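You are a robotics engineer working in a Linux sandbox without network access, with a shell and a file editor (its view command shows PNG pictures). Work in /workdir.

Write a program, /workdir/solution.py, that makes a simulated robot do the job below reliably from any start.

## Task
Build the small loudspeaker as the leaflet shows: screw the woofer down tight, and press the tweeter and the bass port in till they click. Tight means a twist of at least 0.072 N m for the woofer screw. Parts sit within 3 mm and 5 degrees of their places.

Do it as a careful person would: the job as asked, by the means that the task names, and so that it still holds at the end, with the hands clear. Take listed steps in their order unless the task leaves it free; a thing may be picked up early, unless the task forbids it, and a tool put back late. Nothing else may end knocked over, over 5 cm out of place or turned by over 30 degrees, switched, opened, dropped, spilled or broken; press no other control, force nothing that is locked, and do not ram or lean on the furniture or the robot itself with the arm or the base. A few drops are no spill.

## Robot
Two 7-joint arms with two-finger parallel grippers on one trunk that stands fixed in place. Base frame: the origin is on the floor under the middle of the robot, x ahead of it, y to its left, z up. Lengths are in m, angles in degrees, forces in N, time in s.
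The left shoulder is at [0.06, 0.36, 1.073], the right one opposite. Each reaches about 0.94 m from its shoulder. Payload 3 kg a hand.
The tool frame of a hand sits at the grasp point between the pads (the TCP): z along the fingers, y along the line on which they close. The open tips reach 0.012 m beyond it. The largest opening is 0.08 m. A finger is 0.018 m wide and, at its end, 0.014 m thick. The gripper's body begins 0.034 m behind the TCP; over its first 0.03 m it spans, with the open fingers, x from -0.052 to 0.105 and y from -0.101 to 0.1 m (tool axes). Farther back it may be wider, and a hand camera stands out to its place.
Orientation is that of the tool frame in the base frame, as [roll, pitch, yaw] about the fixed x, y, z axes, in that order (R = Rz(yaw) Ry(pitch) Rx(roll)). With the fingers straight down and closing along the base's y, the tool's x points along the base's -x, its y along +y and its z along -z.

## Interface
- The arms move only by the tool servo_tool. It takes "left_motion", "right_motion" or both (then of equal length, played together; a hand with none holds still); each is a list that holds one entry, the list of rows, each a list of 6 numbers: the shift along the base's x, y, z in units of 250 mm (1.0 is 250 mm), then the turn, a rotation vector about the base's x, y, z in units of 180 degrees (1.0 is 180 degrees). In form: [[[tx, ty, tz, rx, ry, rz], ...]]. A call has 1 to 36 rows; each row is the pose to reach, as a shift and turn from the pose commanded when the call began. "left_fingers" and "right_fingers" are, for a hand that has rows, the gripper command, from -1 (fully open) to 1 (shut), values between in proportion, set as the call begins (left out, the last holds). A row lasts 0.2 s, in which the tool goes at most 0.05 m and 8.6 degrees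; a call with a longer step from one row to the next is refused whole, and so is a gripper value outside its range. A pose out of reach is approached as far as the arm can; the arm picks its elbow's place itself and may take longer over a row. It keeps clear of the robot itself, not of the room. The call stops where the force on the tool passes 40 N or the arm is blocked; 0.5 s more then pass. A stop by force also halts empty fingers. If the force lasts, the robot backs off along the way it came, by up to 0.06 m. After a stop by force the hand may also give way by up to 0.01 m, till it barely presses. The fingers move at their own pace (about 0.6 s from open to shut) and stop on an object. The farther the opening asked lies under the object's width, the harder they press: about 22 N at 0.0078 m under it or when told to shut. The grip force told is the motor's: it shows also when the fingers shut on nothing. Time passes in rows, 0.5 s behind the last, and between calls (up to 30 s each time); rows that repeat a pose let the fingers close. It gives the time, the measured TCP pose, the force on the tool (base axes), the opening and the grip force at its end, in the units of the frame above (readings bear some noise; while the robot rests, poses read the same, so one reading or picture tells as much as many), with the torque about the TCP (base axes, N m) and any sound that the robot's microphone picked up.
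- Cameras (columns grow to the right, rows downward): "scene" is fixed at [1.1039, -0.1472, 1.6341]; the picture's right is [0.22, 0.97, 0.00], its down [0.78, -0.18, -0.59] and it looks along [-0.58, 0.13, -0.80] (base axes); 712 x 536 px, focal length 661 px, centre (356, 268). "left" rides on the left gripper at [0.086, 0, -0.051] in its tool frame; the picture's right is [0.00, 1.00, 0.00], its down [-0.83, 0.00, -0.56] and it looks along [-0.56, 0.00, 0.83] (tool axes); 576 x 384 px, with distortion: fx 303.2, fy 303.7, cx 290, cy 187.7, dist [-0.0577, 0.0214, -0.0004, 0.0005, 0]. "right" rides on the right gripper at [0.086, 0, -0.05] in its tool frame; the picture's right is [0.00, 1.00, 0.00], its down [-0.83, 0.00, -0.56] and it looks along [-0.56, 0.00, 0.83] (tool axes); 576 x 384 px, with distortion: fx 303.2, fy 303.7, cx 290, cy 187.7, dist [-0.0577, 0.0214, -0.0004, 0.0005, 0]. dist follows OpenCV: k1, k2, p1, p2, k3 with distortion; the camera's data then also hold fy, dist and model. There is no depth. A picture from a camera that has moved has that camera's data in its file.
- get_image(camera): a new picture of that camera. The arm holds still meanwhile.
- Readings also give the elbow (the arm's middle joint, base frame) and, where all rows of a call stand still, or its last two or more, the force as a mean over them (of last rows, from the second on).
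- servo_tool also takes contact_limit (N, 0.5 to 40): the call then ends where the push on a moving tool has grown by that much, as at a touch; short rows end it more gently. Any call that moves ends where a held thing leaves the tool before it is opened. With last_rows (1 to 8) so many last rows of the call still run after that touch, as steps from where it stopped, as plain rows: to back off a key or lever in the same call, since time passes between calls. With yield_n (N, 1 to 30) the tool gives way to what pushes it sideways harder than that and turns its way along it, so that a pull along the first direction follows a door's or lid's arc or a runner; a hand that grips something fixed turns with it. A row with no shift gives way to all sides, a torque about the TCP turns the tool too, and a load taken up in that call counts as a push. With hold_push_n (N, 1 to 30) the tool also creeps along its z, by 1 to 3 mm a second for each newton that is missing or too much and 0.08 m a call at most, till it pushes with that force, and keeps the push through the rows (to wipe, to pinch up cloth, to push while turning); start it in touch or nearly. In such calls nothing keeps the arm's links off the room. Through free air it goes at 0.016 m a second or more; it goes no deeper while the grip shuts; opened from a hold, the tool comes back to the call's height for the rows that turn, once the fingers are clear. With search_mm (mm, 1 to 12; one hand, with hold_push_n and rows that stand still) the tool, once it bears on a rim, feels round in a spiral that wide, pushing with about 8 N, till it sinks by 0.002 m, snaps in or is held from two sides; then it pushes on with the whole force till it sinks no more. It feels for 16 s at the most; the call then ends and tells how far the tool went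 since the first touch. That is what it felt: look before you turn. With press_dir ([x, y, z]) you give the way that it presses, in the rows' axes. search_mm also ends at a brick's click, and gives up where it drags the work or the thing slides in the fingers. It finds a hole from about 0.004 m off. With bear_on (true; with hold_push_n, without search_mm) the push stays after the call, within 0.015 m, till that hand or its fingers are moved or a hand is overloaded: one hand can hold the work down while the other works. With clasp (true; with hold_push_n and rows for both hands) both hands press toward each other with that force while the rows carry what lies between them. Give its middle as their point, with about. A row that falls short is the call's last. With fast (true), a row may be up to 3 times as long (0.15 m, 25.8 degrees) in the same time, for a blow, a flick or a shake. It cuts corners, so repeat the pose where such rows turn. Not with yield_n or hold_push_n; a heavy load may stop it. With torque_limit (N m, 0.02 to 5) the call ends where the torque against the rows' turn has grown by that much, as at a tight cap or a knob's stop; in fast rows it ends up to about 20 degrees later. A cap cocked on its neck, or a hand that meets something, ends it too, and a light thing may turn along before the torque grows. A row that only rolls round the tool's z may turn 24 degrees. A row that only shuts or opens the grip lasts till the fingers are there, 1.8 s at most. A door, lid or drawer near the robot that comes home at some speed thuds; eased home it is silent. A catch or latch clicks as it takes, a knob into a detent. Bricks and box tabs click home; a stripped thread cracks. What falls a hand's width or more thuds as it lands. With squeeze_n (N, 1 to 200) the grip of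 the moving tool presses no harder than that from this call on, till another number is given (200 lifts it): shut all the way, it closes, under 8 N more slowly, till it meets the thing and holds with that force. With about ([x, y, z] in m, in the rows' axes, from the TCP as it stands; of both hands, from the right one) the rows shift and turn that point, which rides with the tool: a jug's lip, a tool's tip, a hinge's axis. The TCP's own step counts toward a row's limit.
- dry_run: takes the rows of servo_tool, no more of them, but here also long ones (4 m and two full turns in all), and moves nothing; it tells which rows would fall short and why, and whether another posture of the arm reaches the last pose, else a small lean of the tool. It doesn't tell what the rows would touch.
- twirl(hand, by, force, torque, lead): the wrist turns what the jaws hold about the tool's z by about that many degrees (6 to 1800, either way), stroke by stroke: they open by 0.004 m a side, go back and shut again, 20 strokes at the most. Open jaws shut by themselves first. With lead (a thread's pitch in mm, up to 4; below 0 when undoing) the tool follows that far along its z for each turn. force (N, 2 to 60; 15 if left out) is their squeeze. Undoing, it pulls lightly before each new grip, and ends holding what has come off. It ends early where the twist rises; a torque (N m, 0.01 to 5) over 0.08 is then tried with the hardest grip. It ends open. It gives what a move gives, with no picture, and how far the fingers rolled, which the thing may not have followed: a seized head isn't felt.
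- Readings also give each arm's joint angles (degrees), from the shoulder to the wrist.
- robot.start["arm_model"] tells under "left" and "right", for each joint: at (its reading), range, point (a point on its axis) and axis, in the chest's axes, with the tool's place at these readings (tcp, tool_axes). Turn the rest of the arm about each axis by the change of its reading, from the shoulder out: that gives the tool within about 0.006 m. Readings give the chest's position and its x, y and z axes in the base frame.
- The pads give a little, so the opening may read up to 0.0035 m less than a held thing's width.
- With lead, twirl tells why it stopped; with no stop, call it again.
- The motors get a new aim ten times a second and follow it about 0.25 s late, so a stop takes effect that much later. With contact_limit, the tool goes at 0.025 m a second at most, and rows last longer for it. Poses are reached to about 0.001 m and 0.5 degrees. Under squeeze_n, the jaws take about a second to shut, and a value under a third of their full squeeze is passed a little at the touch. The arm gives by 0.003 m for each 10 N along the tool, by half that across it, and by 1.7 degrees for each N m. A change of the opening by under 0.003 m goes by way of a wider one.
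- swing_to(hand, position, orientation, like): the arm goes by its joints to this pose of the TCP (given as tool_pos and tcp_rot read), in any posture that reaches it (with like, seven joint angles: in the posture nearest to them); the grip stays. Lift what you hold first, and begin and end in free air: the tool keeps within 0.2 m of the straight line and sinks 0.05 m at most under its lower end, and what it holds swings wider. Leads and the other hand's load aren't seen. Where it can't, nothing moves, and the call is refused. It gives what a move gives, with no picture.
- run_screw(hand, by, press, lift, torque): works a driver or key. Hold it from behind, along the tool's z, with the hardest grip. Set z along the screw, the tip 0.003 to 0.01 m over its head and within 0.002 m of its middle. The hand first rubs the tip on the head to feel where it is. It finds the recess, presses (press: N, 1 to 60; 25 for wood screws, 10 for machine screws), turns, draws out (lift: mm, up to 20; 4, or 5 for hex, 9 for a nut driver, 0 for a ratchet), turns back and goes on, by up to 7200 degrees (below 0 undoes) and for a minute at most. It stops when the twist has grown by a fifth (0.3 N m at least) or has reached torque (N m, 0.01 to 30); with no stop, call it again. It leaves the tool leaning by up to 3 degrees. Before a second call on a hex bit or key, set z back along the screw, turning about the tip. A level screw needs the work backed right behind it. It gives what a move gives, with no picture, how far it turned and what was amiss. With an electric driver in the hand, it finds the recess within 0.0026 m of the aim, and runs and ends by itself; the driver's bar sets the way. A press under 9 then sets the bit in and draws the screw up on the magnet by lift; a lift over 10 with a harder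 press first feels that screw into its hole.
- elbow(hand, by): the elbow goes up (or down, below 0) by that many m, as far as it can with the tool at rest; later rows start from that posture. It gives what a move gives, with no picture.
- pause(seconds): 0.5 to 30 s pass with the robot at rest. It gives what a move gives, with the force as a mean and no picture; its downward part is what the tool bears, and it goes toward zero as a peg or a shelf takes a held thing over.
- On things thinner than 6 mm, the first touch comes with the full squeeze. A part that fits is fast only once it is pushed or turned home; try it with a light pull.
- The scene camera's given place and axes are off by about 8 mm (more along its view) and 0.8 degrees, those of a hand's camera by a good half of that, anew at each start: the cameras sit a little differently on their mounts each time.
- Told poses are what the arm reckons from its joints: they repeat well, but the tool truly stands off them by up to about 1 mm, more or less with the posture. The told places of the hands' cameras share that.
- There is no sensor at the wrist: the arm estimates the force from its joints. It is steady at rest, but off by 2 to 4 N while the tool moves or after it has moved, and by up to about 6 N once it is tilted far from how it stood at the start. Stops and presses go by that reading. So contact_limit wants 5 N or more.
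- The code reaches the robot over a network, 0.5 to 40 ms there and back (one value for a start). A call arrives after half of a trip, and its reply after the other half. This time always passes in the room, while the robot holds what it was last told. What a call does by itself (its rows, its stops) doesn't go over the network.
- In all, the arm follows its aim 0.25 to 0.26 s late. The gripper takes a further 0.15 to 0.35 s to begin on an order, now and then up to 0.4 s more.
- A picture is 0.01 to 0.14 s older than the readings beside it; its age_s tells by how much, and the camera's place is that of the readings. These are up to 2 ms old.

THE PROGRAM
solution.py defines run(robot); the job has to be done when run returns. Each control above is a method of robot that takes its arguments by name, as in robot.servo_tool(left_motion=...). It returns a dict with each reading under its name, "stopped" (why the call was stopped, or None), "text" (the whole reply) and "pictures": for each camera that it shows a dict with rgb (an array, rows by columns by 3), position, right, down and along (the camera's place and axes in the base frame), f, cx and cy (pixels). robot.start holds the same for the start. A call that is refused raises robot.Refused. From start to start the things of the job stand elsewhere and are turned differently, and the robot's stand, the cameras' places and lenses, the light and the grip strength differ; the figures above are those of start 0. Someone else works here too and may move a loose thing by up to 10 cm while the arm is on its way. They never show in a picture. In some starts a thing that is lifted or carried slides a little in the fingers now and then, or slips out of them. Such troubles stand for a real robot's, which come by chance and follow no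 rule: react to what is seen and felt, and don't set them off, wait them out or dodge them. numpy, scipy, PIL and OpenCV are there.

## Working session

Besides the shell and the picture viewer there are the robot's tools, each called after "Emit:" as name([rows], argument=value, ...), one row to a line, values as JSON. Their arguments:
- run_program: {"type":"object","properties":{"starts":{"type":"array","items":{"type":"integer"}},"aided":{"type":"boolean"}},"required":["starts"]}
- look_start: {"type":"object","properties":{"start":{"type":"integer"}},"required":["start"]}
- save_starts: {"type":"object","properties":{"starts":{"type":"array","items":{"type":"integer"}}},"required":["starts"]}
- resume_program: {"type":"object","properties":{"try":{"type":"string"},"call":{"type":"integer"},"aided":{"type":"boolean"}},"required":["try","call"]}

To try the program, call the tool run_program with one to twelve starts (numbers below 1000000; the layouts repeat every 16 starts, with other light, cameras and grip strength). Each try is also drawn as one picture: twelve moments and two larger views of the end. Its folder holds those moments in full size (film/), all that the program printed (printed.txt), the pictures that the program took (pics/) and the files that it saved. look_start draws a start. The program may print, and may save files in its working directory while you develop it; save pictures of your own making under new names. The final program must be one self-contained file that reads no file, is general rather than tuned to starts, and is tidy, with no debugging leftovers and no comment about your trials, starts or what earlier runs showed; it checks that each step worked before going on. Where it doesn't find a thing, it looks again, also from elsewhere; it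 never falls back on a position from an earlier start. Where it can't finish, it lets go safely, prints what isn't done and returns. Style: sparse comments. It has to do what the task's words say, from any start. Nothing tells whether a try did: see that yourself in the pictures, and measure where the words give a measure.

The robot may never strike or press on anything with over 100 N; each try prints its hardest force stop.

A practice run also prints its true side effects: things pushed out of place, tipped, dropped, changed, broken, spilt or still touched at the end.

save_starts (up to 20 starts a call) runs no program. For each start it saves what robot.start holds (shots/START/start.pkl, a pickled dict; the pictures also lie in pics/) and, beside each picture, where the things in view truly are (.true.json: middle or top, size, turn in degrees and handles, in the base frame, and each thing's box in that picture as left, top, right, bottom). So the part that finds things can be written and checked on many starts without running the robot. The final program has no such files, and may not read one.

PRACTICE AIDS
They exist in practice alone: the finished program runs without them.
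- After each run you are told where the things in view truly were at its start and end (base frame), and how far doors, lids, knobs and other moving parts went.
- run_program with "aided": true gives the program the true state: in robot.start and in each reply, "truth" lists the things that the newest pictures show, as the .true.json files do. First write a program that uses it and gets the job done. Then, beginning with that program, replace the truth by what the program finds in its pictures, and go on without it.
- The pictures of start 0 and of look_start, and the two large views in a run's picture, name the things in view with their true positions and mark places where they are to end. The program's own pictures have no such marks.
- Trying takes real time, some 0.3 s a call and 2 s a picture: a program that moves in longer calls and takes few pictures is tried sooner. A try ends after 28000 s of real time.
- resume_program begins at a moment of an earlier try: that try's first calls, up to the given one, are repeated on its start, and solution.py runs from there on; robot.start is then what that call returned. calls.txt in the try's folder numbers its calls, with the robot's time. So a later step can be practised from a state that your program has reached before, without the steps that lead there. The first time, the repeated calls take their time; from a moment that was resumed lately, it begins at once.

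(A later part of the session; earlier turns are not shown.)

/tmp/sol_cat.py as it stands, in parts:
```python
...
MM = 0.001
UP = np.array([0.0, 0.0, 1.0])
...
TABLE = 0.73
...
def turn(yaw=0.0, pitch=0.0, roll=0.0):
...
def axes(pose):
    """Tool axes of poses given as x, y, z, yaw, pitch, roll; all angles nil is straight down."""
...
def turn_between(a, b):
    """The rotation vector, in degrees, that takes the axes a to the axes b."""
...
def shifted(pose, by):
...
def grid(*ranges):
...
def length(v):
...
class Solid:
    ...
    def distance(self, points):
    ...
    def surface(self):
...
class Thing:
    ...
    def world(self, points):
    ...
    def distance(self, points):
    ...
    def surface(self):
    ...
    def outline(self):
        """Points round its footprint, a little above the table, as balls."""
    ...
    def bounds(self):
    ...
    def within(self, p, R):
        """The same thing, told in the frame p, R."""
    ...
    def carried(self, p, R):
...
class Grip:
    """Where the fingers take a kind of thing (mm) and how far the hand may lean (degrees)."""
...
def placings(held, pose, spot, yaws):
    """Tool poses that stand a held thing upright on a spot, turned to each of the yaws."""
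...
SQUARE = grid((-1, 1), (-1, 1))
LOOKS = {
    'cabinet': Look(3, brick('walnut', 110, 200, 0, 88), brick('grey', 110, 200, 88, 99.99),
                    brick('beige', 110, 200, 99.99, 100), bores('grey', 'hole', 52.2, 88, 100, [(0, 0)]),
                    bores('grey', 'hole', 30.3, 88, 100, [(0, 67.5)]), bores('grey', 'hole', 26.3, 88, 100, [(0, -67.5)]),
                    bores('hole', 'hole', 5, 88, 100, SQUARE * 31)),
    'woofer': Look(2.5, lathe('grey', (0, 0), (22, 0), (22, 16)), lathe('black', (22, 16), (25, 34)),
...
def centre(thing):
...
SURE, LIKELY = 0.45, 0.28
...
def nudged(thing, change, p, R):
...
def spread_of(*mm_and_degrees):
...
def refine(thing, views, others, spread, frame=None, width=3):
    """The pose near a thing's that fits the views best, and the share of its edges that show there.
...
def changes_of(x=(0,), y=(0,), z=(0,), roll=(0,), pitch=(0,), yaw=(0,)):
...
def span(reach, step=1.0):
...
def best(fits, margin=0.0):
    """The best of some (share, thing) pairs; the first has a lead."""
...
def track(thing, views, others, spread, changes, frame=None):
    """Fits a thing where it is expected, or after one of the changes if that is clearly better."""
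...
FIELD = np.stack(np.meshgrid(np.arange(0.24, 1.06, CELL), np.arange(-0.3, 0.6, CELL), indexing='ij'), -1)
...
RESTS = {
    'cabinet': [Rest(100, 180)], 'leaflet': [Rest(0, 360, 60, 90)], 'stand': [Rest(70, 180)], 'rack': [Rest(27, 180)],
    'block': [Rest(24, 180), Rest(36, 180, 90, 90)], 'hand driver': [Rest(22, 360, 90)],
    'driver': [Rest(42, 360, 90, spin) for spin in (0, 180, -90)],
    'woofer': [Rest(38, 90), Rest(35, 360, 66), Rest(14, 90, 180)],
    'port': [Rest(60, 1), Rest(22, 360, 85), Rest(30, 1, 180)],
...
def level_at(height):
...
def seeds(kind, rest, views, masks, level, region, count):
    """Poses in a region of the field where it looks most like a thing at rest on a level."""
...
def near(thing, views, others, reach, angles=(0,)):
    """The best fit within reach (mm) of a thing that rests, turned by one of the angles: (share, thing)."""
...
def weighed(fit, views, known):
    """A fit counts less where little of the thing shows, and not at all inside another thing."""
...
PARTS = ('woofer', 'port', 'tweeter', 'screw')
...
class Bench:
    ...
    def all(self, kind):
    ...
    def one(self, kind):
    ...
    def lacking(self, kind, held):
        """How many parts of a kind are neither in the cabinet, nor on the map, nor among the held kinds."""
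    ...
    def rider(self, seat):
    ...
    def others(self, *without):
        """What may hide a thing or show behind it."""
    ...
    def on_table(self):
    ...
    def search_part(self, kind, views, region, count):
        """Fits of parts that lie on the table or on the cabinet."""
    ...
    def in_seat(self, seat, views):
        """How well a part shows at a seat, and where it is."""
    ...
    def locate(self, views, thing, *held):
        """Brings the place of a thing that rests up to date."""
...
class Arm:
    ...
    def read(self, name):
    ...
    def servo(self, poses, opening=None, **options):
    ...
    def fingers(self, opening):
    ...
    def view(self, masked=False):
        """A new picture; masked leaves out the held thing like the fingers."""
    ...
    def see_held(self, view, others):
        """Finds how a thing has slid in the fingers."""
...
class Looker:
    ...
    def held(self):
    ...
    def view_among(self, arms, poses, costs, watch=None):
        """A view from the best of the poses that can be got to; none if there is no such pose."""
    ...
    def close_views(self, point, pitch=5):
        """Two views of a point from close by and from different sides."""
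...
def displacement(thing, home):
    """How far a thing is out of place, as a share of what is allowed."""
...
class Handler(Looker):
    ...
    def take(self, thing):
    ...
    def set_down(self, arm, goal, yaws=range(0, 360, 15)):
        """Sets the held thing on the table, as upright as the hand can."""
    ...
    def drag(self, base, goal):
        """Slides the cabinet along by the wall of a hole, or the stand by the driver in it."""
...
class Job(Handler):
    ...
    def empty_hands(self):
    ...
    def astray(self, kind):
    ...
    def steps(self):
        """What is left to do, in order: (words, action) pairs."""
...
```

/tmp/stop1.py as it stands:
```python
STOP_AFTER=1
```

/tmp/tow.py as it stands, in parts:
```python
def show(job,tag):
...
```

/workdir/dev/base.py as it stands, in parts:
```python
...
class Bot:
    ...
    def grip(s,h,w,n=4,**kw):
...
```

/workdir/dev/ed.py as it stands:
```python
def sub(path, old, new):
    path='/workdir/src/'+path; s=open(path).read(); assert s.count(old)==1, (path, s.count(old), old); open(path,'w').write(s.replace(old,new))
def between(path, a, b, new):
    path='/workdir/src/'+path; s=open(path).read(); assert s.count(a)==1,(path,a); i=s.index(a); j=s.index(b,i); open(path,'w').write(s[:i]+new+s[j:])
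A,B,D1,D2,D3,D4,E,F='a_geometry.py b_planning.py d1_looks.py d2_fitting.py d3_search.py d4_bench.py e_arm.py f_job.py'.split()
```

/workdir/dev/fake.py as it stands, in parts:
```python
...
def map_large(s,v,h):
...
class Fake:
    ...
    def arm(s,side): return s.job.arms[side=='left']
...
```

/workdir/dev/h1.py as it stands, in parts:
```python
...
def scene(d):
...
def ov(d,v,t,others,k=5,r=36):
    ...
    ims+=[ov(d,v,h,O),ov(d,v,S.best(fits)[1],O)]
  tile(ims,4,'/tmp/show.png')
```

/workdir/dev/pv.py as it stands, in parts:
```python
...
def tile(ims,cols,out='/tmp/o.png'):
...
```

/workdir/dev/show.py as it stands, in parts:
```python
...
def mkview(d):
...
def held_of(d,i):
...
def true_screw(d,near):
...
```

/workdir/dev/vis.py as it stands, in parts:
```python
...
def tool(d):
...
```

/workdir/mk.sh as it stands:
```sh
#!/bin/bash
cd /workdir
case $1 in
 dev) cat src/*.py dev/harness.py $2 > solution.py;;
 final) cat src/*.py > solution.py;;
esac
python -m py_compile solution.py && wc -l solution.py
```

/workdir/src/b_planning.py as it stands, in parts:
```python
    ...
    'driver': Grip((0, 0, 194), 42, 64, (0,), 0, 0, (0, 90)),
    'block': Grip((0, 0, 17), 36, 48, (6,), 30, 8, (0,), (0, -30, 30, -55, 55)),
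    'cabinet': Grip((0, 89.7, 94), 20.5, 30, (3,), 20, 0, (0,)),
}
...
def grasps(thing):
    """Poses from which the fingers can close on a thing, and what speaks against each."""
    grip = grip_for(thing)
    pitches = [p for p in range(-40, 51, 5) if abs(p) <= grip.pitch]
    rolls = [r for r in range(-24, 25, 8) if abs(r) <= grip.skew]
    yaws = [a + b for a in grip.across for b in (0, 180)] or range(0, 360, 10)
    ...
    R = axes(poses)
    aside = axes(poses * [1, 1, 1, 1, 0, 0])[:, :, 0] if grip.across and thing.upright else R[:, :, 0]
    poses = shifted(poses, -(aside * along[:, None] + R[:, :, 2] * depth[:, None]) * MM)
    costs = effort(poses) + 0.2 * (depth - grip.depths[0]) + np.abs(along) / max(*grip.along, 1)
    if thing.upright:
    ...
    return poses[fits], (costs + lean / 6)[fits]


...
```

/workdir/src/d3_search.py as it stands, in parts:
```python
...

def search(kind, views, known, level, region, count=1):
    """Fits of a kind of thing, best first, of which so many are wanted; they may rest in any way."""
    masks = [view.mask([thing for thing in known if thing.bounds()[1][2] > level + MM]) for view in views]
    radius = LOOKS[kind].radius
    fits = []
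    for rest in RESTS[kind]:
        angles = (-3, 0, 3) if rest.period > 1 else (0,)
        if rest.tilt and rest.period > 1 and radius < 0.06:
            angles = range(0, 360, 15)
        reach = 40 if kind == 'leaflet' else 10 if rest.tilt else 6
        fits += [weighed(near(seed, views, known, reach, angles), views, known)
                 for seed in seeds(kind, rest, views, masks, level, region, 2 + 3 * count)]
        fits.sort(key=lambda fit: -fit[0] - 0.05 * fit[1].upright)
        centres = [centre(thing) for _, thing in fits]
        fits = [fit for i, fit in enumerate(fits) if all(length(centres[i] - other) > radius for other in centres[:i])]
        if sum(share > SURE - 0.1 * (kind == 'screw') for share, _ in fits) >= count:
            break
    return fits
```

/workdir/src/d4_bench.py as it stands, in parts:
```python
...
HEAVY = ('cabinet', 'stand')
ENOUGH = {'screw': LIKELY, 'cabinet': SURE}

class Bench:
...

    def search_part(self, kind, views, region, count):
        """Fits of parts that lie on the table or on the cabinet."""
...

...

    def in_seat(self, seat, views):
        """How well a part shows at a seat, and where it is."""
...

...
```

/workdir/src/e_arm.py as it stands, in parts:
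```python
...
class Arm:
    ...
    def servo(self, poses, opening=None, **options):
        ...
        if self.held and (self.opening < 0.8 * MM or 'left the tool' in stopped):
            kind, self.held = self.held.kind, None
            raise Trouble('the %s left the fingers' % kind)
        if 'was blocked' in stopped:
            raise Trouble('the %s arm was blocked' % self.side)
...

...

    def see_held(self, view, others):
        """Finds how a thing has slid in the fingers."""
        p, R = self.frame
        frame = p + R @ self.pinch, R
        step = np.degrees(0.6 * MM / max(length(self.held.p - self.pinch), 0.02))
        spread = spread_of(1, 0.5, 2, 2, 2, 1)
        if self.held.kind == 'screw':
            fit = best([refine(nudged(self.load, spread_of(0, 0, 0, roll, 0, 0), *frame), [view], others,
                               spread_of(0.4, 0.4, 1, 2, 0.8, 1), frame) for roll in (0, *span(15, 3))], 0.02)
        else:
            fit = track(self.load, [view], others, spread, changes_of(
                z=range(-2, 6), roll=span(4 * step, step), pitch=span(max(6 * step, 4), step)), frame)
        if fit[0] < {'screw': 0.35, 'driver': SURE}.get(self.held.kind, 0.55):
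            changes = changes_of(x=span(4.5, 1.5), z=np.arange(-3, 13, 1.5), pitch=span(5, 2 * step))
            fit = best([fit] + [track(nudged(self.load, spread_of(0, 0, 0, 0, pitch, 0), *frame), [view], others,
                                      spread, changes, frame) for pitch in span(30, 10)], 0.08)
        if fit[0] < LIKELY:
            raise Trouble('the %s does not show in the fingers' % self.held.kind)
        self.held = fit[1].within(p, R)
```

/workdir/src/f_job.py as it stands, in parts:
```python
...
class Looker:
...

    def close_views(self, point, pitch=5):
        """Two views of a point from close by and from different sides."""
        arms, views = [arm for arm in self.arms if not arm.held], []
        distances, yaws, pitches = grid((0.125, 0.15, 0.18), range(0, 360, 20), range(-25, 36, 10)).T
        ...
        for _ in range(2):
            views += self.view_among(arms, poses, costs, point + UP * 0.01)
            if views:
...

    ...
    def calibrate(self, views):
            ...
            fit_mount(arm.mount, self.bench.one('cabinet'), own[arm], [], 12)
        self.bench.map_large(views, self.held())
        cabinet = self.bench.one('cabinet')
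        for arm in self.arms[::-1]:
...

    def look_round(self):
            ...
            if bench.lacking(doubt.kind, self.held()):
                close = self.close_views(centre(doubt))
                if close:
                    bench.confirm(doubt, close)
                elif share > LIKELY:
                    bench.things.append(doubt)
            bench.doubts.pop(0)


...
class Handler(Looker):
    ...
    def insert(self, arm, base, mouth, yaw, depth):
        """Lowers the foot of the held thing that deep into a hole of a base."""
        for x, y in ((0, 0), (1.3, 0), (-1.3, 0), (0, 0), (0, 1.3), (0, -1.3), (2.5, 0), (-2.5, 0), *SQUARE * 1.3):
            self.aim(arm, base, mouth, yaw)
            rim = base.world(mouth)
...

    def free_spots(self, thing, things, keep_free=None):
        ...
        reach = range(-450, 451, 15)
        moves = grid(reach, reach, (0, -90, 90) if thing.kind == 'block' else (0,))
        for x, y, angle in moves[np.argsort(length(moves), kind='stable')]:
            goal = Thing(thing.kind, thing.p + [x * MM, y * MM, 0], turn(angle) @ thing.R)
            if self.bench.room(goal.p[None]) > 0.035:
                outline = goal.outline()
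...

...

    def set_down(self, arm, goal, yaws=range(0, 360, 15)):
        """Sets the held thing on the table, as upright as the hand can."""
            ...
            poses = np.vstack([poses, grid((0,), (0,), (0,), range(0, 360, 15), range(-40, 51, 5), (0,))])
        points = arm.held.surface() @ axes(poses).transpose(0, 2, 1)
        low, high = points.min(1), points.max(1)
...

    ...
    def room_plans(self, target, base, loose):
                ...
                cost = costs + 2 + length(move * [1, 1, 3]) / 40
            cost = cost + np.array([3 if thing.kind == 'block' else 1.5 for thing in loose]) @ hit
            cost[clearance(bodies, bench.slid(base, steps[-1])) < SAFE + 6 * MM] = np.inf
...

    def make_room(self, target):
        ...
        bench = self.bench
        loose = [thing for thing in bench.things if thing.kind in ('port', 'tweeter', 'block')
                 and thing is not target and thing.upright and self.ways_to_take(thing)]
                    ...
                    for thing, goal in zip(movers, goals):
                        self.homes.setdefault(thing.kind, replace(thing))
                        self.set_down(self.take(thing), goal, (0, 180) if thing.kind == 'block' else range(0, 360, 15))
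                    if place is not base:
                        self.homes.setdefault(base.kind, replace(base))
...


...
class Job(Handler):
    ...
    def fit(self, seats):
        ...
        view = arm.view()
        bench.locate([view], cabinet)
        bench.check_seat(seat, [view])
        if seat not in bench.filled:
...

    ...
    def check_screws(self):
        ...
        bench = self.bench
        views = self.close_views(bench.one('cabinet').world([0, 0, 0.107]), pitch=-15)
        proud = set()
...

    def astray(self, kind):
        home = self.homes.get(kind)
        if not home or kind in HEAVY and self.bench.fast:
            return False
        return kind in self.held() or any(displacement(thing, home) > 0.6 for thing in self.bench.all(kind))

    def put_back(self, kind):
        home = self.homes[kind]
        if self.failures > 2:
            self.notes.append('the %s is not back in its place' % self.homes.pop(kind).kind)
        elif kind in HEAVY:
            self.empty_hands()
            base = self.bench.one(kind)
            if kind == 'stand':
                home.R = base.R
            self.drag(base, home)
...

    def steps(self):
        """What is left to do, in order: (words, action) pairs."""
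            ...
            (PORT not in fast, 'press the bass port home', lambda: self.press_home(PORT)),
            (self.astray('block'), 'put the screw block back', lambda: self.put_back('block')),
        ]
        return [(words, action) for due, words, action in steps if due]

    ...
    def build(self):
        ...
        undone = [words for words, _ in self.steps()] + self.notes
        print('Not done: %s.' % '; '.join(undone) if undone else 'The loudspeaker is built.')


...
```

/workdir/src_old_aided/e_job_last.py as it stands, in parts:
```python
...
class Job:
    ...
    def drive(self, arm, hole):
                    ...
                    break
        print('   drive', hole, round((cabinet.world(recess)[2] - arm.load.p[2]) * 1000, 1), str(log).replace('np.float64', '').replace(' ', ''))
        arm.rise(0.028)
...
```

```bash
cd /workdir && L=runs/038_start5/log.txt; sed -n '47,60p;255,275p' $L | grep -E 'search|pic' | sed 's/np.float64//g; s/\.0\([],]\)/\1/g' | cut -c1-300; awk '/^86 /{f=1} f{print} /^119 /{exit}' $L | grep -v '^   #' | cut -c1-150
```

```text
43 pic 18 right grasp<take<fetch<fit
48 pic 19 right take<fetch<fit
51 pic 20 right aim<insert<fit
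   # search screw 2 [((0.19), [549, 148, 832], 83), ((0.15), [586, 172, 833], 90), ((0.09), [544, 147, 830], 0), ((0.09), [566, 155, 830], 0), ((0.08), [548, 175, 830], 0)]
216 pic 58 left set_down<empty_hands<fetch<fit
219 pic 59 left grasp<drag<make_room<fetch<fit
86 t173.5 l feel<grasp<take<make_room<fetch<fit [0.7711, 0.07, 0.7588] [172.0, 0.2, 180.0] w0.0478 F[-0.6, 1.1, -0.2] q[21, 69, 6, 54, -14, 61, 30] 
87 t174.4 l feel<grasp<take<make_room<fetch<fit [0.7702, 0.0703, 0.7532] [172.0, 0.2, 180.0] w0.0478 F[-0.4, 0.3, 0.2] q[21, 69, 5, 54, -14, 60, 30] 
88 t176.3 l fingers<grasp<take<make_room<fetch<fit [0.7706, 0.0709, 0.7538] [172.1, 0.2, 179.9] w0.0365 F[-0.6, -0.1, 1.9] q[21, 69, 5, 54, -14, 60, 3
89 t177.8 l fingers<grasp<take<make_room<fetch<fit [0.7706, 0.0709, 0.7538] [172.1, 0.2, 180.0] w0.0365 F[-0.5, 0.1, 2.0] q[21, 69, 5, 54, -14, 60, 30
90 pic 26 left take<make_room<fetch<fit
91 t180.0 l move<park<travel<view_about<survey<look_round [0.7705, 0.0715, 0.9018] [172.0, 0.2, 180.0] w0.036 F[-0.2, -0.6, -1.0] q[20, 54, 6, 59, -13
92 t184.9 l move<park<travel<view_about<survey<look_round [0.5001, 0.3093, 1.2913] [-180.0, -0.1, 180.0] w0.036 F[0.1, -0.6, -2.2] q[3, -19, 3, 106, 1
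93 t187.9 r move<travel<view_about<survey<look_round [0.5236, 0.02, 1.1435] [180.0, -20.0, 179.8] w0.0679 F[-0.1, 0.8, 0.0] q[18, 20, 21, 81, 6, 96, 3
94 pic 27 right view_about<survey<look_round
95 t189.1 r move<travel<view_about<survey<look_round [0.4697, -0.0311, 1.0689] [179.9, -15.1, -164.6] w0.0679 F[1.1, 2.4, 0.1] q[16, 5, 22, 111, 4, 78
96 pic 28 right view_about<survey<look_round
97 t192.1 r move<travel<view_about<survey<look_round [0.5779, -0.0628, 1.0644] [-180.0, -20.0, -90.3] w0.0679 F[-0.9, 0.5, 0.1] q[14, 17, 24, 97, -23,
98 pic 29 right view_about<survey<look_round
99 t194.6 r move<travel<view_about<survey<look_round [0.6733, -0.0537, 1.0495] [179.6, -34.9, -29.3] w0.0679 F[0.7, 0.6, 1.0] q[11, 20, 24, 102, -51, 
100 pic 30 right view_about<survey<look_round
101 t196.2 r move<travel<view_about<survey<look_round [0.7454, 0.0675, 1.0457] [-179.6, -41.8, -0.7] w0.0679 F[0.7, 0.7, -0.8] q[16, 38, 25, 82, -61, 
102 pic 31 right view_about<survey<look_round
103 t202.0 r move<park<travel<view_about<survey<look_round [0.5159, -0.3199, 1.1793] [-179.8, -5.8, -156.2] w0.0679 F[2.0, 1.6, 1.2] q[-2, -15, 7, 118
104 t203.3 r move<park<travel<view_about<survey<look_round [0.4798, -0.3793, 1.1992] [180.0, -0.1, -179.9] w0.0679 F[1.5, 1.9, 0.8] q[-10, -25, 6, 126
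105 t205.8 l move<travel<view_about<survey<look_round [0.4694, 0.2192, 1.0695] [-180.0, -14.7, 164.8] w0.036 F[-0.5, 0.8, 0.4] q[9, -11, 9, 129, 2, 77
106 pic 32 left view_about<survey<look_round
107 t208.8 l move<travel<view_about<survey<look_round [0.5784, 0.2513, 1.0636] [-179.9, -20.4, 90.3] w0.036 F[-0.7, 0.3, 0.0] q[10, 1, 8, 118, -21, 69
108 pic 33 left view_about<survey<look_round
109 t211.3 l move<travel<view_about<survey<look_round [0.6734, 0.2429, 1.05] [-179.9, -34.6, 29.7] w0.036 F[-1.5, -1.6, -1.1] q[7, 6, 7, 122, -45, 34,
110 pic 34 left view_about<survey<look_round
111 t213.2 l move<travel<view_about<survey<look_round [0.7453, 0.1193, 1.0446] [179.8, -42.4, 0.3] w0.036 F[-1.1, -0.8, -1.8] q[9, 21, 10, 107, -54, 1
112 pic 35 left view_about<survey<look_round
113 t234.0 l move<travel<set_down<empty_hands<fetch<fit [0.7733, 0.0389, 0.7704] [172.6, -0.7, 75.0] w0.036 F[-1.6, -0.7, 2.6] q[16, 64, 12, 66, -18, 
114 t236.4 l feel<set_down<empty_hands<fetch<fit [0.7728, 0.0398, 0.7581] [172.7, -0.5, 75.0] w0.036 F[-0.8, 0.2, 0.8] q[16, 65, 12, 65, -18, 44, -72]
115 t237.3 l feel<set_down<empty_hands<fetch<fit [0.773, 0.0397, 0.758] [172.8, -0.5, 74.9] w0.036 F[-2.0, 1.0, 5.6] q[16, 66, 12, 65, -18, 44, -72] 
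116 t239.6 l fingers<release<set_down<empty_hands<fetch<fit [0.7729, 0.0397, 0.7581] [172.7, -0.5, 74.9] w0.047 F[-0.6, 0.3, 0.9] q[16, 65, 12, 65, -1
117 t240.9 l rise<release<set_down<empty_hands<fetch<fit [0.7725, 0.0402, 0.7843] [172.8, -0.5, 75.0] w0.047 F[-1.2, -0.5, 0.4] q[16, 62, 13, 67, -18,
118 pic 36 left set_down<empty_hands<fetch<fit
119 t246.4 l move<travel<approach<grasp<take<make_room<fetch<fit [0.7722, 0.0398, 0.9194] [172.8, -0.5, 75.0] w0.047 F[-0.4, -0.7, 0.4] q[14, 49, 15, 
```

```bash
cd /workdir && L=runs/038_start2/log.txt; awk '/^74 /{f=1} f{print}' $L | cut -c1-190; L=runs/038_start9/log.txt; echo; grep -E '^   #' $L | grep -vE 'search [wpt]' | sed 's/np.float64//g; s/\.0\([],]\)/\1/g; s/# map.*doubts/map doubts/' | cut -c1-200 | head -48
```

```text
74 t134.2 r feel<insert<fit [0.5876, -0.0437, 0.8487] [176.3, 14.5, -46.3] w0.0082 F[-0.6, 0.3, 1.0] q[-9, 41, 41, 106, -17, 50, -96] 
75 t134.9 r feel<insert<fit [0.5877, -0.0436, 0.847] [176.3, 14.5, -46.3] w0.0082 F[-0.1, 1.3, 2.1] q[-9, 41, 41, 106, -17, 50, -96] 
76 t136.6 r fingers<release<fit [0.5877, -0.0436, 0.847] [176.3, 14.5, -46.3] w0.0191 F[0.1, 1.5, 0.6] q[-9, 41, 41, 106, -17, 50, -96] 
77 t137.9 r rise<release<fit [0.5868, -0.0429, 0.8771] [176.3, 14.5, -46.3] w0.0191 F[-1.2, 0.4, 0.0] q[-10, 38, 43, 106, -15, 53, -97] 
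78 pic 24 right fit
   # locate 0.73 cabinet err [-0.2  0.8  0. ] yaw 0.1 tilt 0.0/0
   # in_seat 0.55 screw err [ 0.1  0.8 -0.4] yaw -75.9 tilt 0.2/0 off [ 0.2 -0.  -0.4] 0.0
79 t142.1 r move<travel<approach<grasp<take<fetch<fit [0.5108, 0.1241, 0.7834] [-179.8, -34.5, -50.3] w0.0191 F[0.7, 0.5, 0.8] q[39, 51, 19, 88, -55, 66, -43] 
80 pic 25 right grasp<take<fetch<fit
   # locate 0.48 screw err [-0.1  1.2  0. ] yaw -15.0 tilt 0.0/0
81 t144.0 r feel<grasp<take<fetch<fit [0.5112, 0.1245, 0.7577] [-179.9, -34.5, -50.2] w0.0191 F[-0.2, 0.3, -0.4] q[40, 54, 18, 86, -56, 65, -42] 
82 t144.9 r feel<grasp<take<fetch<fit [0.5111, 0.1244, 0.7527] [-179.9, -34.5, -50.2] w0.0191 F[0.0, 0.4, 1.3] q[40, 55, 18, 86, -56, 64, -42] 
83 t146.8 r fingers<grasp<take<fetch<fit [0.5111, 0.1244, 0.7527] [-179.9, -34.5, -50.2] w0.008 F[0.1, -0.1, 1.2] q[40, 55, 18, 86, -56, 64, -42] 
84 t148.4 r fingers<grasp<take<fetch<fit [0.5111, 0.1244, 0.7527] [-179.9, -34.5, -50.2] w0.008 F[0.0, -0.2, 1.0] q[40, 55, 18, 86, -56, 64, -42] 
   # place (0, np.float64(7.999999999999995), np.float64(0.002))
85 t150.3 r move<travel<aim<insert<fit [0.5103, 0.1243, 0.8719] [-180.0, -34.4, -50.1] w0.0 F[0.2, -0.6, -0.2] q[38, 42, 21, 91, -51, 71, -47] 
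   # SETBACK Trouble('the screw left the fingers') 
86 t151.0 r move<travel<view_about<survey<look_round [0.5105, 0.1244, 0.8718] [-179.9, -34.5, -50.0] w0.0 F[0.5, -0.1, 0.4] q[38, 42, 21, 91, -51, 71, -48] ['stopped in row 1 (right hand): t
   # SETBACK Trouble('the right arm was stopped: stopped in row 1 (right hand): the held thing left the tool; the commanded pose is now the measured one') 
87 t156.0 r move<park [0.4795, -0.3797, 1.2008] [179.5, 0.0, 179.5] w0.0 F[0.0, 0.4, 0.2] q[-4, -25, 1, 125, 1, 80, -3] 

   # search screw 17 [((0.57), [545, 125, 730], 0), ((0.51), [659, 9, 730], 0), ((0.48), [482, 32, 730], 0), ((0.44), [834, -99, 732], 83), ((0.37), [665, -90, 735], 99), ((0.31), [840, 25, 730], 0)]
   map doubts [((0.44), 'screw', [834, -99, 732], 83), ((0.37), 'screw', [665, -90, 735], 99), ((0.31), 'screw', [840, 25, 730], 0), ((0.34), 'screw', [731, -85, 734], 108)]
   # locate 0.83 woofer err [0.6 0.5 0. ] yaw 0.1 tilt 0.0/0
   # gripped 0.77 woofer err [0.5 0.2 0. ] yaw 0.3 tilt 0.3/0 hand [-42.1  -0.3  -0.2]
   # place (0, (89.99999999999999), (0.0))
   # locate 0.58 cabinet err [0.4 0.3 0. ] yaw 0.0 tilt 0.0/0
   # held 0.80 woofer err [1.2 0.4 0. ] yaw -0.2 tilt 0.1/0
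   # locate raised Trouble('the cabinet is not where it was seen') last share 0.44
   # SETBACK Trouble('the cabinet is not where it was seen') 
   # search screw 9 [((0.65), [544, 124, 730], 0), ((0.47), [659, 9, 730], 0), ((0.46), [482, 32, 730], 0), ((0.41), [835, -99, 732], 83), ((0.34), [840, 25, 730], 0), ((0.36), [665, 123, 734], 103)]
   map doubts [((0.41), 'screw', [835, -99, 732], 83), ((0.34), 'screw', [840, 25, 730], 0), ((0.36), 'screw', [665, 123, 734], 103), ((0.24), 'screw', [656, -87, 730], 0)]
   # in_seat 0.64 woofer err [0.3 0.5 0.8] yaw 0.1 tilt 0.1/0 off [0.7 0.4 0.8] -0.0
   # locate 0.57 screw err [0.1 1.1 0. ] yaw -84.0 tilt 0.0/0
   # place (0, (-136.0), (0.002))
   # locate 0.74 cabinet err [0.5 0.1 0. ] yaw 0.0 tilt 0.0/0
   # held 0.37 screw err [ 0.8 -0.5  0.4] yaw -85.6 tilt 2.5/3
   # locate 0.72 cabinet err [0.3 0.3 0. ] yaw 0.0 tilt 0.0/0
   # in_seat 0.58 screw err [0.4 1.  1. ] yaw 50.0 tilt 0.1/0 off [-0.4  0.4  1. ] -0.0
   # locate 0.56 screw err [-0.4  0.7  0. ] yaw -15.0 tilt 0.0/0
   # place (2, (136.0), (0.002))
   # locate 0.71 cabinet err [0.3 0.5 0. ] yaw 0.0 tilt 0.0/0
   # held 0.49 screw err [ 0.5 -0.2 -0.7] yaw -14.9 tilt 0.3/3
   # locate 0.72 cabinet err [0.6 0.4 0. ] yaw -0.0 tilt 0.0/0
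   # held 0.47 screw err [ 0.4  0.1 -0.6] yaw -15.3 tilt 0.2/3
   # locate 0.70 cabinet err [0.4 0.3 0. ] yaw 0.0 tilt 0.0/0
   # held 0.53 screw err [ 1.3  0.7 -0.1] yaw -23.7 tilt 8.7/2
   # locate 0.77 cabinet err [0.8 0.2 0. ] yaw -0.1 tilt 0.0/0
   # held 0.49 screw err [ 0.1 -0.2 -0. ] yaw -14.3 tilt 8.6/7
   # locate 0.72 cabinet err [0.5 0.4 0. ] yaw -0.0 tilt 0.0/0
   # held 0.56 screw err [1.9 1.4 0.1] yaw -25.6 tilt 10.5/2
   # SETBACK Trouble('could not line up the screw') 
   # search screw 9 [((0.48), [659, 9, 730], 0), ((0.38), [840, 25, 730], 0), ((0.18), [335, 86, 730], 0), ((0.15), [648, -83, 730], 0), ((0.15), [874, 96, 730], 0), ((0.13), [335, 133, 730], 0)]
   map doubts [((0.38), 'screw', [840, 25, 730], 0)]
   # in_seat 0.19 screw err [ 65.  -58.8  -3.8] yaw 50.1 tilt 0.2/0 off [ 0.1 -0.6 -3.8] 0.0
   # place (0, (-120.00000000000001), (0.006))
   # locate 0.79 cabinet err [0.1 0.9 0. ] yaw 0.1 tilt 0.0/0
   # held 0.38 screw err [-1.4  4.4  3.1] yaw -22.5 tilt 16.3/11
   # locate 0.80 cabinet err [0.3 1.1 0. ] yaw 0.0 tilt 0.0/0
   # held 0.38 screw err [-1.1  4.3  2. ] yaw -31.1 tilt 4.4/21
   # locate 0.80 cabinet err [-0.2  0.9  0. ] yaw 0.1 tilt 0.0/0
   # held 0.39 screw err [-2.1  3.8  1. ] yaw -29.6 tilt 0.3/25
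   # locate 0.80 cabinet err [-0.   1.1  0. ] yaw 0.1 tilt 0.0/0
   # held 0.37 screw err [-1.   4.8  1.5] yaw -25.1 tilt 2.9/25
   # locate 0.80 cabinet err [-0.   1.1  0. ] yaw 0.0 tilt 0.0/0
   # held 0.43 screw err [-1.5  3.9  1.9] yaw -25.5 tilt 0.2/23
   # locate 0.81 cabinet err [0.1 0.9 0. ] yaw 0.0 tilt 0.0/0
   # held 0.41 screw err [-1.3  4.1  1.6] yaw -25.8 tilt 0.3/22
   # locate 0.80 cabinet err [-0.2  0.8  0. ] yaw 0.0 tilt 0.0/0
```

```bash
cd /workdir/dev && grep -E 'pic .*aim<insert<fit' ../runs/038_start9/log.txt | head -12 | tr '\n' ';'; cat > h2.py <<'EOF'
from h1 import *
ims=[]
for a in sys.argv[1:]:
    run,n=a.split('/'); n=int(n)
    d=pk(run,n); v,i=mkview(d); b=scene(d); p,R,w=tool(d)
    d2=pk(run,n+1); h=d2['state']['held'][i]; h=S.Thing(*h).carried(p,R) if h else held_of(d,i)
    im=ov(d,v,h,b.others(),k=4,r=38); cv2.putText(im,a[4:],(5,20),0,.6,(0,255,255),1); ims.append(im)
tile(ims,4,'/tmp/show.png')
EOF
python h2.py 038_start9/3{4,7,8,9} 038_start9/4{0,1} 038_start9/5{7,9}
```

```text
50 pic 20 right aim<insert<fit;96 pic 34 right aim<insert<fit;116 pic 37 right aim<insert<fit;125 pic 38 right aim<insert<fit;134 pic 39 right aim<insert<fit;136 pic 40 right aim<insert<fit;138 pic 41 right aim<insert<fit;167 pic 53 right aim<insert<fit;170 pic 54 right aim<insert<fit;173 pic 55 right aim<insert<fit;182 pic 56 right aim<insert<fit;185 pic 57 right aim<insert<fit;
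```

View /tmp/show.png

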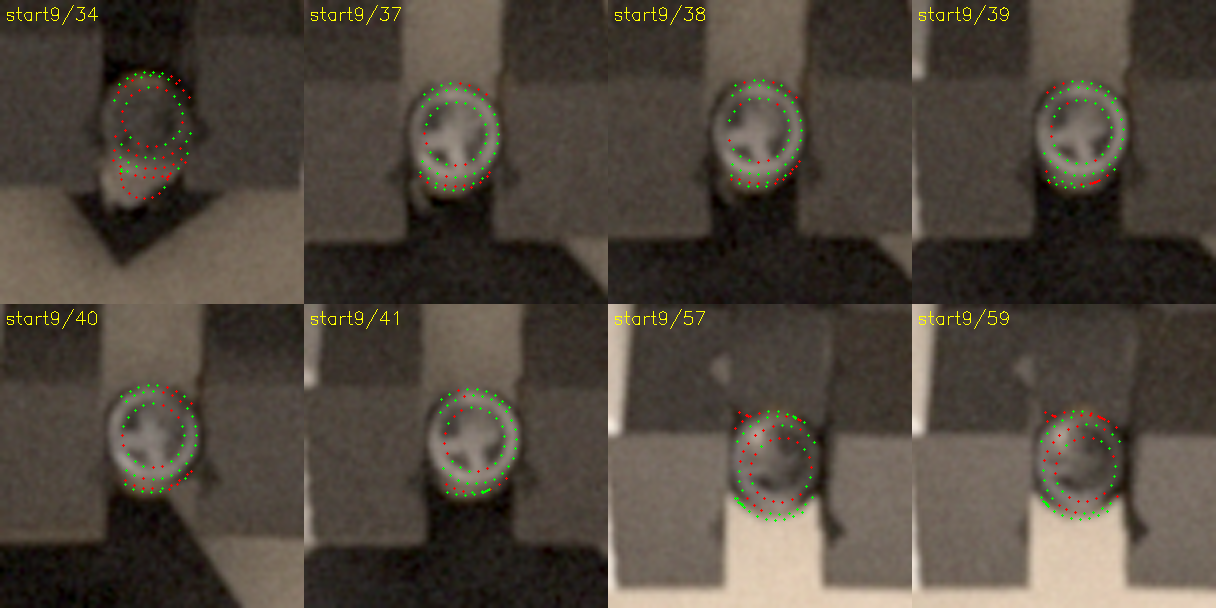

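```bash
cd /workdir/dev && cat > h3.py <<'EOF'
from h1 import *
import re
def cases(pat):
  for dd in sorted(glob.glob('/workdir/runs/'+pat)):
    run=dd.split('/')[-1]; L=open(dd+'/log.txt').read().split('\n'); last=None; grip=None
    for l in L:
        m=re.match(r'(\d+) pic (\d+) (\w+) (\S+)',l)
        if m and m[4].startswith(('grasp','take')) and (last is None or grip is not None): last=int(m[2]); grip=None
        elif m and m[4].startswith('grasp'): last=int(m[2])
        g=re.match(r'\d+ t\S+ . fingers<(grasp|take)\S+ (\[.*?\]) (\[.*?\]) w(\S+)',l)
        if g: grip=(np.array(eval(g[2])),S.Rotation.from_euler('xyz',eval(g[3]),degrees=True).as_matrix(),float(g[4]))
        if m and m[4].startswith('aim<insert<fit') and grip and grip[2]<.012 and last:
            yield run,last,grip,int(m[2]); last=None
if __name__=='__main__':
  for pat in sys.argv[1:]:
   for run,n0,(p,R,w),n in cases(pat):
    d=pk(run,n0); v,i=mkview(d); b=scene(d); t=min(b.all('screw'),key=lambda t:np.linalg.norm(t.p-p))
    b.locate([v],t); off=(t.world([0,0,.018])-p)@R
    d=pk(run,n); v,i=mkview(d); b=scene(d); p2,R2,w=tool(d); h=t.within(p,R); h.p[1]-=off[1]; pin=h.world([0,0,.018]); h=h.carried(p2,R2); fr=p2+R2@pin,R2
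    fits=[S.refine(S.nudged(h,S.spread_of(0,0,0,r,0,0),*fr),[v],b.others(),S.spread_of(.4,.4,1,2,.8,1),fr) for r in range(-12,13,3)]
    s,f=S.best(fits); tip=(f.p-h.p)@R2*1000; hd=(f.world([0,0,.018])-h.world([0,0,.018]))@R2*1000
    ang=S.Rotation.from_matrix(R@S.DOWN).as_euler('ZYX',degrees=True)
    print(run,n,'lean',ang[1:].round(),'head off',off*1000,'true tilt',true_screw(d,p2)['tilt'],'fit %.2f tilt %.1f'%(s,f.tilt),'tip',tip,'head',hd)
EOF
python h3.py '036*' '038*'
```

```text
038_start0 23 lean [-0. -0.] head off [ 0.2  -0.17  5.2 ] true tilt 3 fit 0.56 tilt 2.8 tip [-0.15 -1.69 -0.39] head [-0.05 -0.73 -0.37]
038_start0 26 lean [35.  0.] head off [-0.43 -0.12  5.93] true tilt 2 fit 0.55 tilt 2.2 tip [ 0.1  -0.04  0.74] head [ 0.14 -0.77  0.78]
038_start0 29 lean [46. -0.] head off [-0.3  -0.51  7.4 ] true tilt 2 fit 0.37 tilt 8.3 tip [0.11 2.86 0.76] head [0.12 0.26 1.05]
038_start0 35 lean [0. 0.] head off [0.26 0.25 5.3 ] true tilt 0 fit 0.57 tilt 0.2 tip [-0.14 -0.06 -0.29] head [-0.03 -0.04 -0.29]
038_start2 23 lean [-15.  -0.] head off [-0.31 -0.31  5.78] true tilt 4 fit 0.54 tilt 3.7 tip [-0.22 -1.52 -0.81] head [-0.11 -0.41 -0.81]
038_start5 23 lean [25. -0.] head off [-3.82  0.21  5.28] true tilt 3 fit 0.55 tilt 2.6 tip [-0.18  1.33 -0.87] head [-0.06  0.53 -0.8 ]
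038_start5 41 lean [-25.  -8.] head off [-0.22  0.25  5.42] true tilt 1 fit 0.53 tilt 3.0 tip [ 0.09 -1.07 -0.58] head [-0.03 -0.09 -0.63]
038_start9 34 lean [35.  0.] head off [0.31 0.6  8.88] true tilt 3 fit 0.39 tilt 2.5 tip [0.12 1.07 0.16] head [0.04 0.23 0.14]
038_start9 37 lean [45. -0.] head off [0.42 0.62 5.37] true tilt 3 fit 0.51 tilt 2.0 tip [-0.04  1.17  0.07] head [-0.03  0.48  0.1 ]
```

```bash
cd /workdir/dev && python - <<'EOF'
from ed import *
sub(E,"""            kind, self.held = self.held.kind, None
            raise""","""            kind, self.held = self.held.kind, None
            self.servo([self.pose] * 3, self.opening + 0.01)
            raise""")
between(E,"    def see_held(self, view, others):","        if fit[0] < LIKELY:",'''    def see_held(self, view, others):
        """Finds how a thing has slid in the fingers."""
        p, R = self.frame
        load, frame = self.load, (p + R @ self.pinch, R)
        step = np.degrees(0.6 * MM / max(length(self.held.p - self.pinch), 0.02))
        spread = spread_of(1, 0.5, 2, 2, 2, 1)
        if load.kind == 'screw':
            shank_shows = length(np.cross(load.R[:, 2], view.eye - load.p)) > 0.3 * length(view.eye - load.p)
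            fits = [refine(nudged(load, spread_of(0, 0, 0, roll, 0, 0), *frame), [view], others,
                           spread_of(0.4, 0.4, 1, 2 if shank_shows else 0.3, 0.8, 1), frame)
                    for roll in span(12 * shank_shows, 3)]
            fit = max(fits, key=lambda fit: fit[0] - 0.008 * length(turn_between(load.R, fit[1].R)))
        else:
            fit = track(load, [view], others, spread, changes_of(
                z=range(-2, 6), roll=span(4 * step, step), pitch=span(max(6 * step, 4), step)), frame)
        if fit[0] < {'screw': 0.3, 'driver': SURE}.get(load.kind, 0.55):
            changes = changes_of(x=span(4.5, 1.5), z=np.arange(-3, 13, 1.5), pitch=span(5, 2 * step))
            fit = best([fit] + [track(nudged(load, spread_of(0, 0, 0, 0, pitch, 0), *frame), [view], others,
                                      spread, changes, frame) for pitch in span(30, 10)], 0.1)
''')
sub(E,"        if fit[0] < LIKELY:\n","        if fit[0] < 0.22:\n")
sub(F,"""        for x, y in ((0, 0), (1.3, 0), (-1.3, 0), (0, 0), (0, 1.3), (0, -1.3), (2.5, 0), (-2.5, 0), *SQUARE * 1.3):
""","""        cross = np.array([(0, 1), (0, -1), (1, 0), (-1, 0)])
        for x, y in ((0, 0), *cross * 1.2, *SQUARE * 1.3, *cross * 2.5):
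""")
sub(F,"""    def close_views(self, point, pitch=5):
        \"\"\"Two views of a point from close by and from different sides.\"\"\"
""","""    def close_views(self, point, pitch=5):
        \"\"\"Two views of a point on top of something, from close by and from different sides.\"\"\"
""")
sub(F,"self.view_among(arms, poses, costs, point + UP * 0.01)","self.view_among(arms, poses, costs, point + UP * 6 * MM)")
sub(F,"bench.one('cabinet').world([0, 0, 0.107]), pitch=-15)","bench.one('cabinet').world([0, 0, 0.112]), pitch=-15)")
sub(F,"""                close = self.close_views(centre(doubt))
                if close:
                    bench.confirm(doubt, close)
                elif share > LIKELY:
""","""                close = self.close_views(np.r_[centre(doubt)[:2], doubt.bounds()[1][2]])
                if close:
                    bench.confirm(doubt, close)
                elif share > SURE:
""")
sub(F,"""        bench.map_large(views, self.held())
        bench.map_parts(views, self.held(), 0.4""","""        before = bench.things
        bench.map_large(views, self.held())
        bench.map_parts(views, before, self.held(), 0.4""")
between(D4,"    def search_part(self","    def in_seat(self",'''    def search_part(self, kind, views, region, count, guesses):
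        """Fits of parts on the table or on the cabinet, best first; one counts more that stands where it stood."""
        known = self.others()
        top = (self.one('cabinet').distance(level_at(TABLE + 0.01).reshape(-1, 3)) < 0).reshape(region.shape)
        fits = [weighed(near(guess, views, known, 3), views, known) for guess in guesses if guess.kind == kind]
        fits = [(share + 0.1 * (share > 0.2), thing) for share, thing in fits]
        for level, where in ((TABLE, region & ~top), (TABLE + 0.1, region & top)):
            fits = search(kind, views, known, level, where, count, fits)
        return fits

    def map_parts(self, views, before, held, sure):
        """Finds the loose parts; those that are not sure enough, or have fallen over, become doubts."""
        region = self.on_table() & (length(FIELD - self.one('cabinet').p[:2]) < 0.4)
        for kind in PARTS:
            count = self.lacking(kind, held)
            fits = self.search_part(kind, views, region, count, before)[:count + 4] if count else []
            self.things += [thing for share, thing in fits[:count] if share > sure and stands(thing)]
            if self.lacking(kind, held):
                self.doubts += [(share, thing) for share, thing in fits if share > 0.18 and thing not in self.things]
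        outlines = [thing.outline()[:, :2] for thing in self.others()]
        self.floor = cv2.convexHull(np.float32(np.vstack([self.floor, *outlines])))[:, 0]

    def confirm(self, doubt, views):
        """Adds the part that close views show at or near a doubtful one."""
        region = length(FIELD - centre(doubt)[:2]) < 0.02
        for share, thing in self.search_part(doubt.kind, views, region, 1, [])[:1]:
            if share > (0.33 if thing.kind == 'screw' and stands(thing) else SURE):
                self.things.append(thing)

''')
between(D3,"def search(kind, views","    masks = [",'''def stands(thing):
    return thing.upright and thing.p[2] < TABLE + 0.01


def ranked(fits):
    """The fits that do not overlap better ones, best first."""
    fits = sorted(fits, key=lambda fit: -fit[0] - 0.12 * stands(fit[1]))
    centres = [centre(thing) for _, thing in fits]
    return [(share, thing) for i, (share, thing) in enumerate(fits)
            if all(length(centres[i] - other) > LOOKS[thing.kind].radius for other in centres[:i])]


def search(kind, views, known, level, region, count=1, fits=()):
    """Adds fits of a kind of thing, resting in any way on a level, till so many are good."""
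''')
s=open('/workdir/src/'+D3).read(); i=s.index("    radius = LOOKS[kind].radius\n    fits = []")
s=s[:i]+'''    for rest in RESTS[kind]:
        fits = ranked(fits)
        if sum(share > SURE - 0.1 * (kind == 'screw' and stands(thing)) for share, thing in fits) >= count:
            break
        angles = (-3, 0, 3) if rest.period > 1 else (0,)
        if rest.tilt and rest.period > 1 and LOOKS[kind].radius < 0.06:
            angles = range(0, 360, 15)
        reach = 40 if kind == 'leaflet' else 10 if rest.tilt else 6
        fits += [weighed(near(seed, views, known, reach, angles), views, known)
                 for seed in seeds(kind, rest, views, masks, level, region, 2 + 3 * count)]
    return ranked(fits)
'''
open('/workdir/src/'+D3,'w').write(s)
sub(F,"""        bench.locate([view], cabinet)
        bench.check_seat""","""        bench.locate([view], cabinet, bench.rider(seat))
        bench.check_seat""")
sub(D4,"ENOUGH = {'screw': LIKELY, 'cabinet': SURE}","ENOUGH = {'screw': LIKELY, 'cabinet': 0.4}")
# the block is never moved
sub(B,"""    'block': Grip((0, 0, 17), 36, 48, (6,), 30, 8, (0,), (0, -30, 30, -55, 55)),
""","")
sub(B,"""    aside = axes(poses * [1, 1, 1, 1, 0, 0])[:, :, 0] if grip.across and thing.upright else R[:, :, 0]
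    poses = shifted(poses, -(aside * along[:, None]""","""    poses = shifted(poses, -(R[:, :, 0] * along[:, None]""")
sub(F,"""        moves = grid(reach, reach, (0, -90, 90) if thing.kind == 'block' else (0,))
        for x, y, angle in moves[np.argsort(length(moves), kind='stable')]:
            goal = Thing(thing.kind, thing.p + [x * MM, y * MM, 0], turn(angle) @ thing.R)
""","""        moves = grid(reach, reach, (0,)) * MM
        for move in moves[np.argsort(length(moves), kind='stable')]:
            goal = replace(thing, p=thing.p + move)
""")
between(F,"    def set_down(self, arm, goal","        points = arm.held.surface()",'''    def set_down(self, arm, goal):
        """Sets the held part on the table, as upright as the hand can."""
        poses = np.vstack([placings(arm.held, arm.pose, goal.p, range(0, 360, 15)),
                           grid((0,), (0,), (0,), range(0, 360, 15), range(-40, 51, 5), (0,))])
''')
sub(F,"cost = cost + np.array([3 if thing.kind == 'block' else 1.5 for thing in loose]) @ hit","cost = cost + 1.5 * hit.sum(0)")
sub(F,"thing.kind in ('port', 'tweeter', 'block')","thing.kind in ('port', 'tweeter')")
sub(F,"""                        self.homes.setdefault(thing.kind, replace(thing))
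                        self.set_down(self.take(thing), goal, (0, 180) if thing.kind == 'block' else range(0, 360, 15))
""","""                        self.set_down(self.take(thing), goal)
""")
between(F,"    def astray(self, kind):","    def steps(self):",'''    def astray(self, kind):
        return kind in self.homes and not self.bench.fast and any(
            displacement(thing, self.homes[kind]) > 0.6 for thing in self.bench.all(kind))

    def put_back(self, kind):
        base, home = self.bench.one(kind), self.homes[kind]
        if self.failures > 2:
            self.notes.append('the %s is not back in its place' % self.homes.pop(kind).kind)
            return
        if kind == 'stand':
            home.R = base.R
        self.empty_hands()
        self.drag(base, home)

''')
sub(F,"""            (self.astray('block'), 'put the screw block back', lambda: self.put_back('block')),
""","")
EOF
(timeout 570 python fake.py 0 1 2 3 4 5 6 7 > /tmp/a.txt & timeout 570 python fake.py 8 9 10 11 12 13 14 15 > /tmp/b.txt; wait); cat /tmp/a.txt /tmp/b.txt | grep -v '{}$' | sed 's/The loudspeaker is built./OK/; s/, /,/g'
```

```text
== 0 l:woof [-6,0,0] r:scre [86,-5,-8] r:scre [-76,35,0] r:scre [180,45,0] l:cabi [0,0,0] r:scre [161,0,0] l:cabi [0,0,0] l:driv [26,0,0] r:twee [-22,-5,0] l:port [-2,5,0] OK
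== 1 r:woof [-5,0,0] r:scre [-87,0,0] r:scre [123,10,0] r:scre [2,-25,0] r:scre [214,5,16] l:driv [-9,0,0] l:twee [-56,5,0] r:port [3,5,0] OK
== 2 r:woof [-35,0,0] r:scre [-9,-15,0] r:scre [125,35,0] r:scre [-81,40,0] l:driv [-7,0,0] l:scre [-14,35,0] l:driv [-7,0,0] l:driv [-7,0,0] l:twee [-47,10,0] r:port [-4,0,0] OK
== 3 l:woof [-71,0,0] l:scre [-145,10,0] r:scre [-2,15,0] l:scre [3,0,-8] r:scre [190,-10,-8] l:driv [-17,0,0] l:twee [-9,10,0] r:port [3,0,0] OK
== 4 r:woof [-14,0,0] r:scre [67,10,0] r:scre [-3,-10,0] l:scre [79,35,0] r:scre [-87,40,0] l:driv [23,0,0] r:twee [125,10,0] l:port [-42,5,0] OK
== 5 r:woof [-44,0,0] l:scre [88,25,0] l:driv [-16,0,0] l:scre [-23,10,8] r:port [5,0,0] l:scre [-158,40,0] l:cabi [1,0,0] l:scre [88,5,0] r:cabi [1,0,0] l:driv [-16,0,0] l:driv [-16,0,0] l:twee [-152,25,0] r:port [0,0,0] OK
== 6 r:woof [-28,0,0] l:scre [-61,5,0] r:scre [-67,0,0] l:scre [-4,-5,0] r:scre [-49,35,0] l:driv [0,0,0] l:twee [-69,15,0] r:port [4,0,0] OK
== 7 r:woof [-19,0,0] r:scre [-71,25,0] l:scre [-1,-25,8] r:scre [-87,40,0] l:scre [33,25,-16] l:driv [6,0,0] l:twee [-150,20,0] l:port [-81,5,0] OK
== 8 r:woof [-24,0,0] r:scre [5,5,0] r:scre [98,0,-8] r:scre [-37,-15,-8] r:cabi [-3,0,0] l:scre [-171,5,0] l:cabi [9,0,0] l:driv [8,0,0] l:twee [-17,5,0] r:port [157,25,0] OK
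== 9 r:woof [-42,0,0] r:scre [104,35,0] r:scre [175,40,0] r:scre [-3,-25,16] l:cabi [3,0,0] l:scre [-83,5,0] r:cabi [3,0,0] l:driv [13,0,0] l:twee [-58,5,0] r:port [13,5,0] OK
   calls 195 time 20 {'go': ('right',[0.53,-0.04,1.08,203.0,40.0,0.0])}
== 10 r:woof [-35,0,0] l:scre [3,-5,0] l:scre [85,-5,0] l:scre [24,35,8] r:port [0,0,0] l:scre [0,-15,8] l:driv [8,0,0] l:twee [-53,5,0] r:port [5,-5,0] OK
== 11 l:woof [-30,0,0] r:scre [87,0,0] r:scre [91,-5,8] r:scre [1,-20,8] r:scre [-64,30,0] l:driv [28,0,0] l:twee [-50,10,0] r:port [3,5,0] OK
== 12 r:woof [-16,0,0] r:scre [-16,-5,8] r:scre [172,30,0] r:scre [200,5,16] l:scre [64,40,-8] l:driv [-13,0,0] l:twee [-7,10,0] l:port [-42,0,0] OK
== 13 r:woof [-40,0,0] r:scre [-5,5,0] r:scre [95,15,0] l:scre [-116,25,8] l:scre [3,-5,0] l:driv [-21,0,0] l:twee [-98,10,0] r:port [4,0,0] OK
== 14 l:woof [3,0,0] l:scre [-52,15,0] r:scre [-83,20,0] l:scre [-162,35,0] r:scre [-4,-20,24] l:driv [-4,0,0] l:twee [-5,10,0] l:port [-73,0,0] OK
== 15 r:woof [-27,0,0] r:scre [81,0,0] l:scre [-64,-5,-8] r:scre [107,30,-8] r:scre [-11,-20,16] l:driv [-6,0,0] l:twee [-49,10,0] r:port [2,5,0] OK
```

```bash
cd /workdir && echo "STOP_AFTER=2" > /tmp/stop1.py && ./mk.sh dev /tmp/stop1.py
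```

```text
1899 solution.py
```

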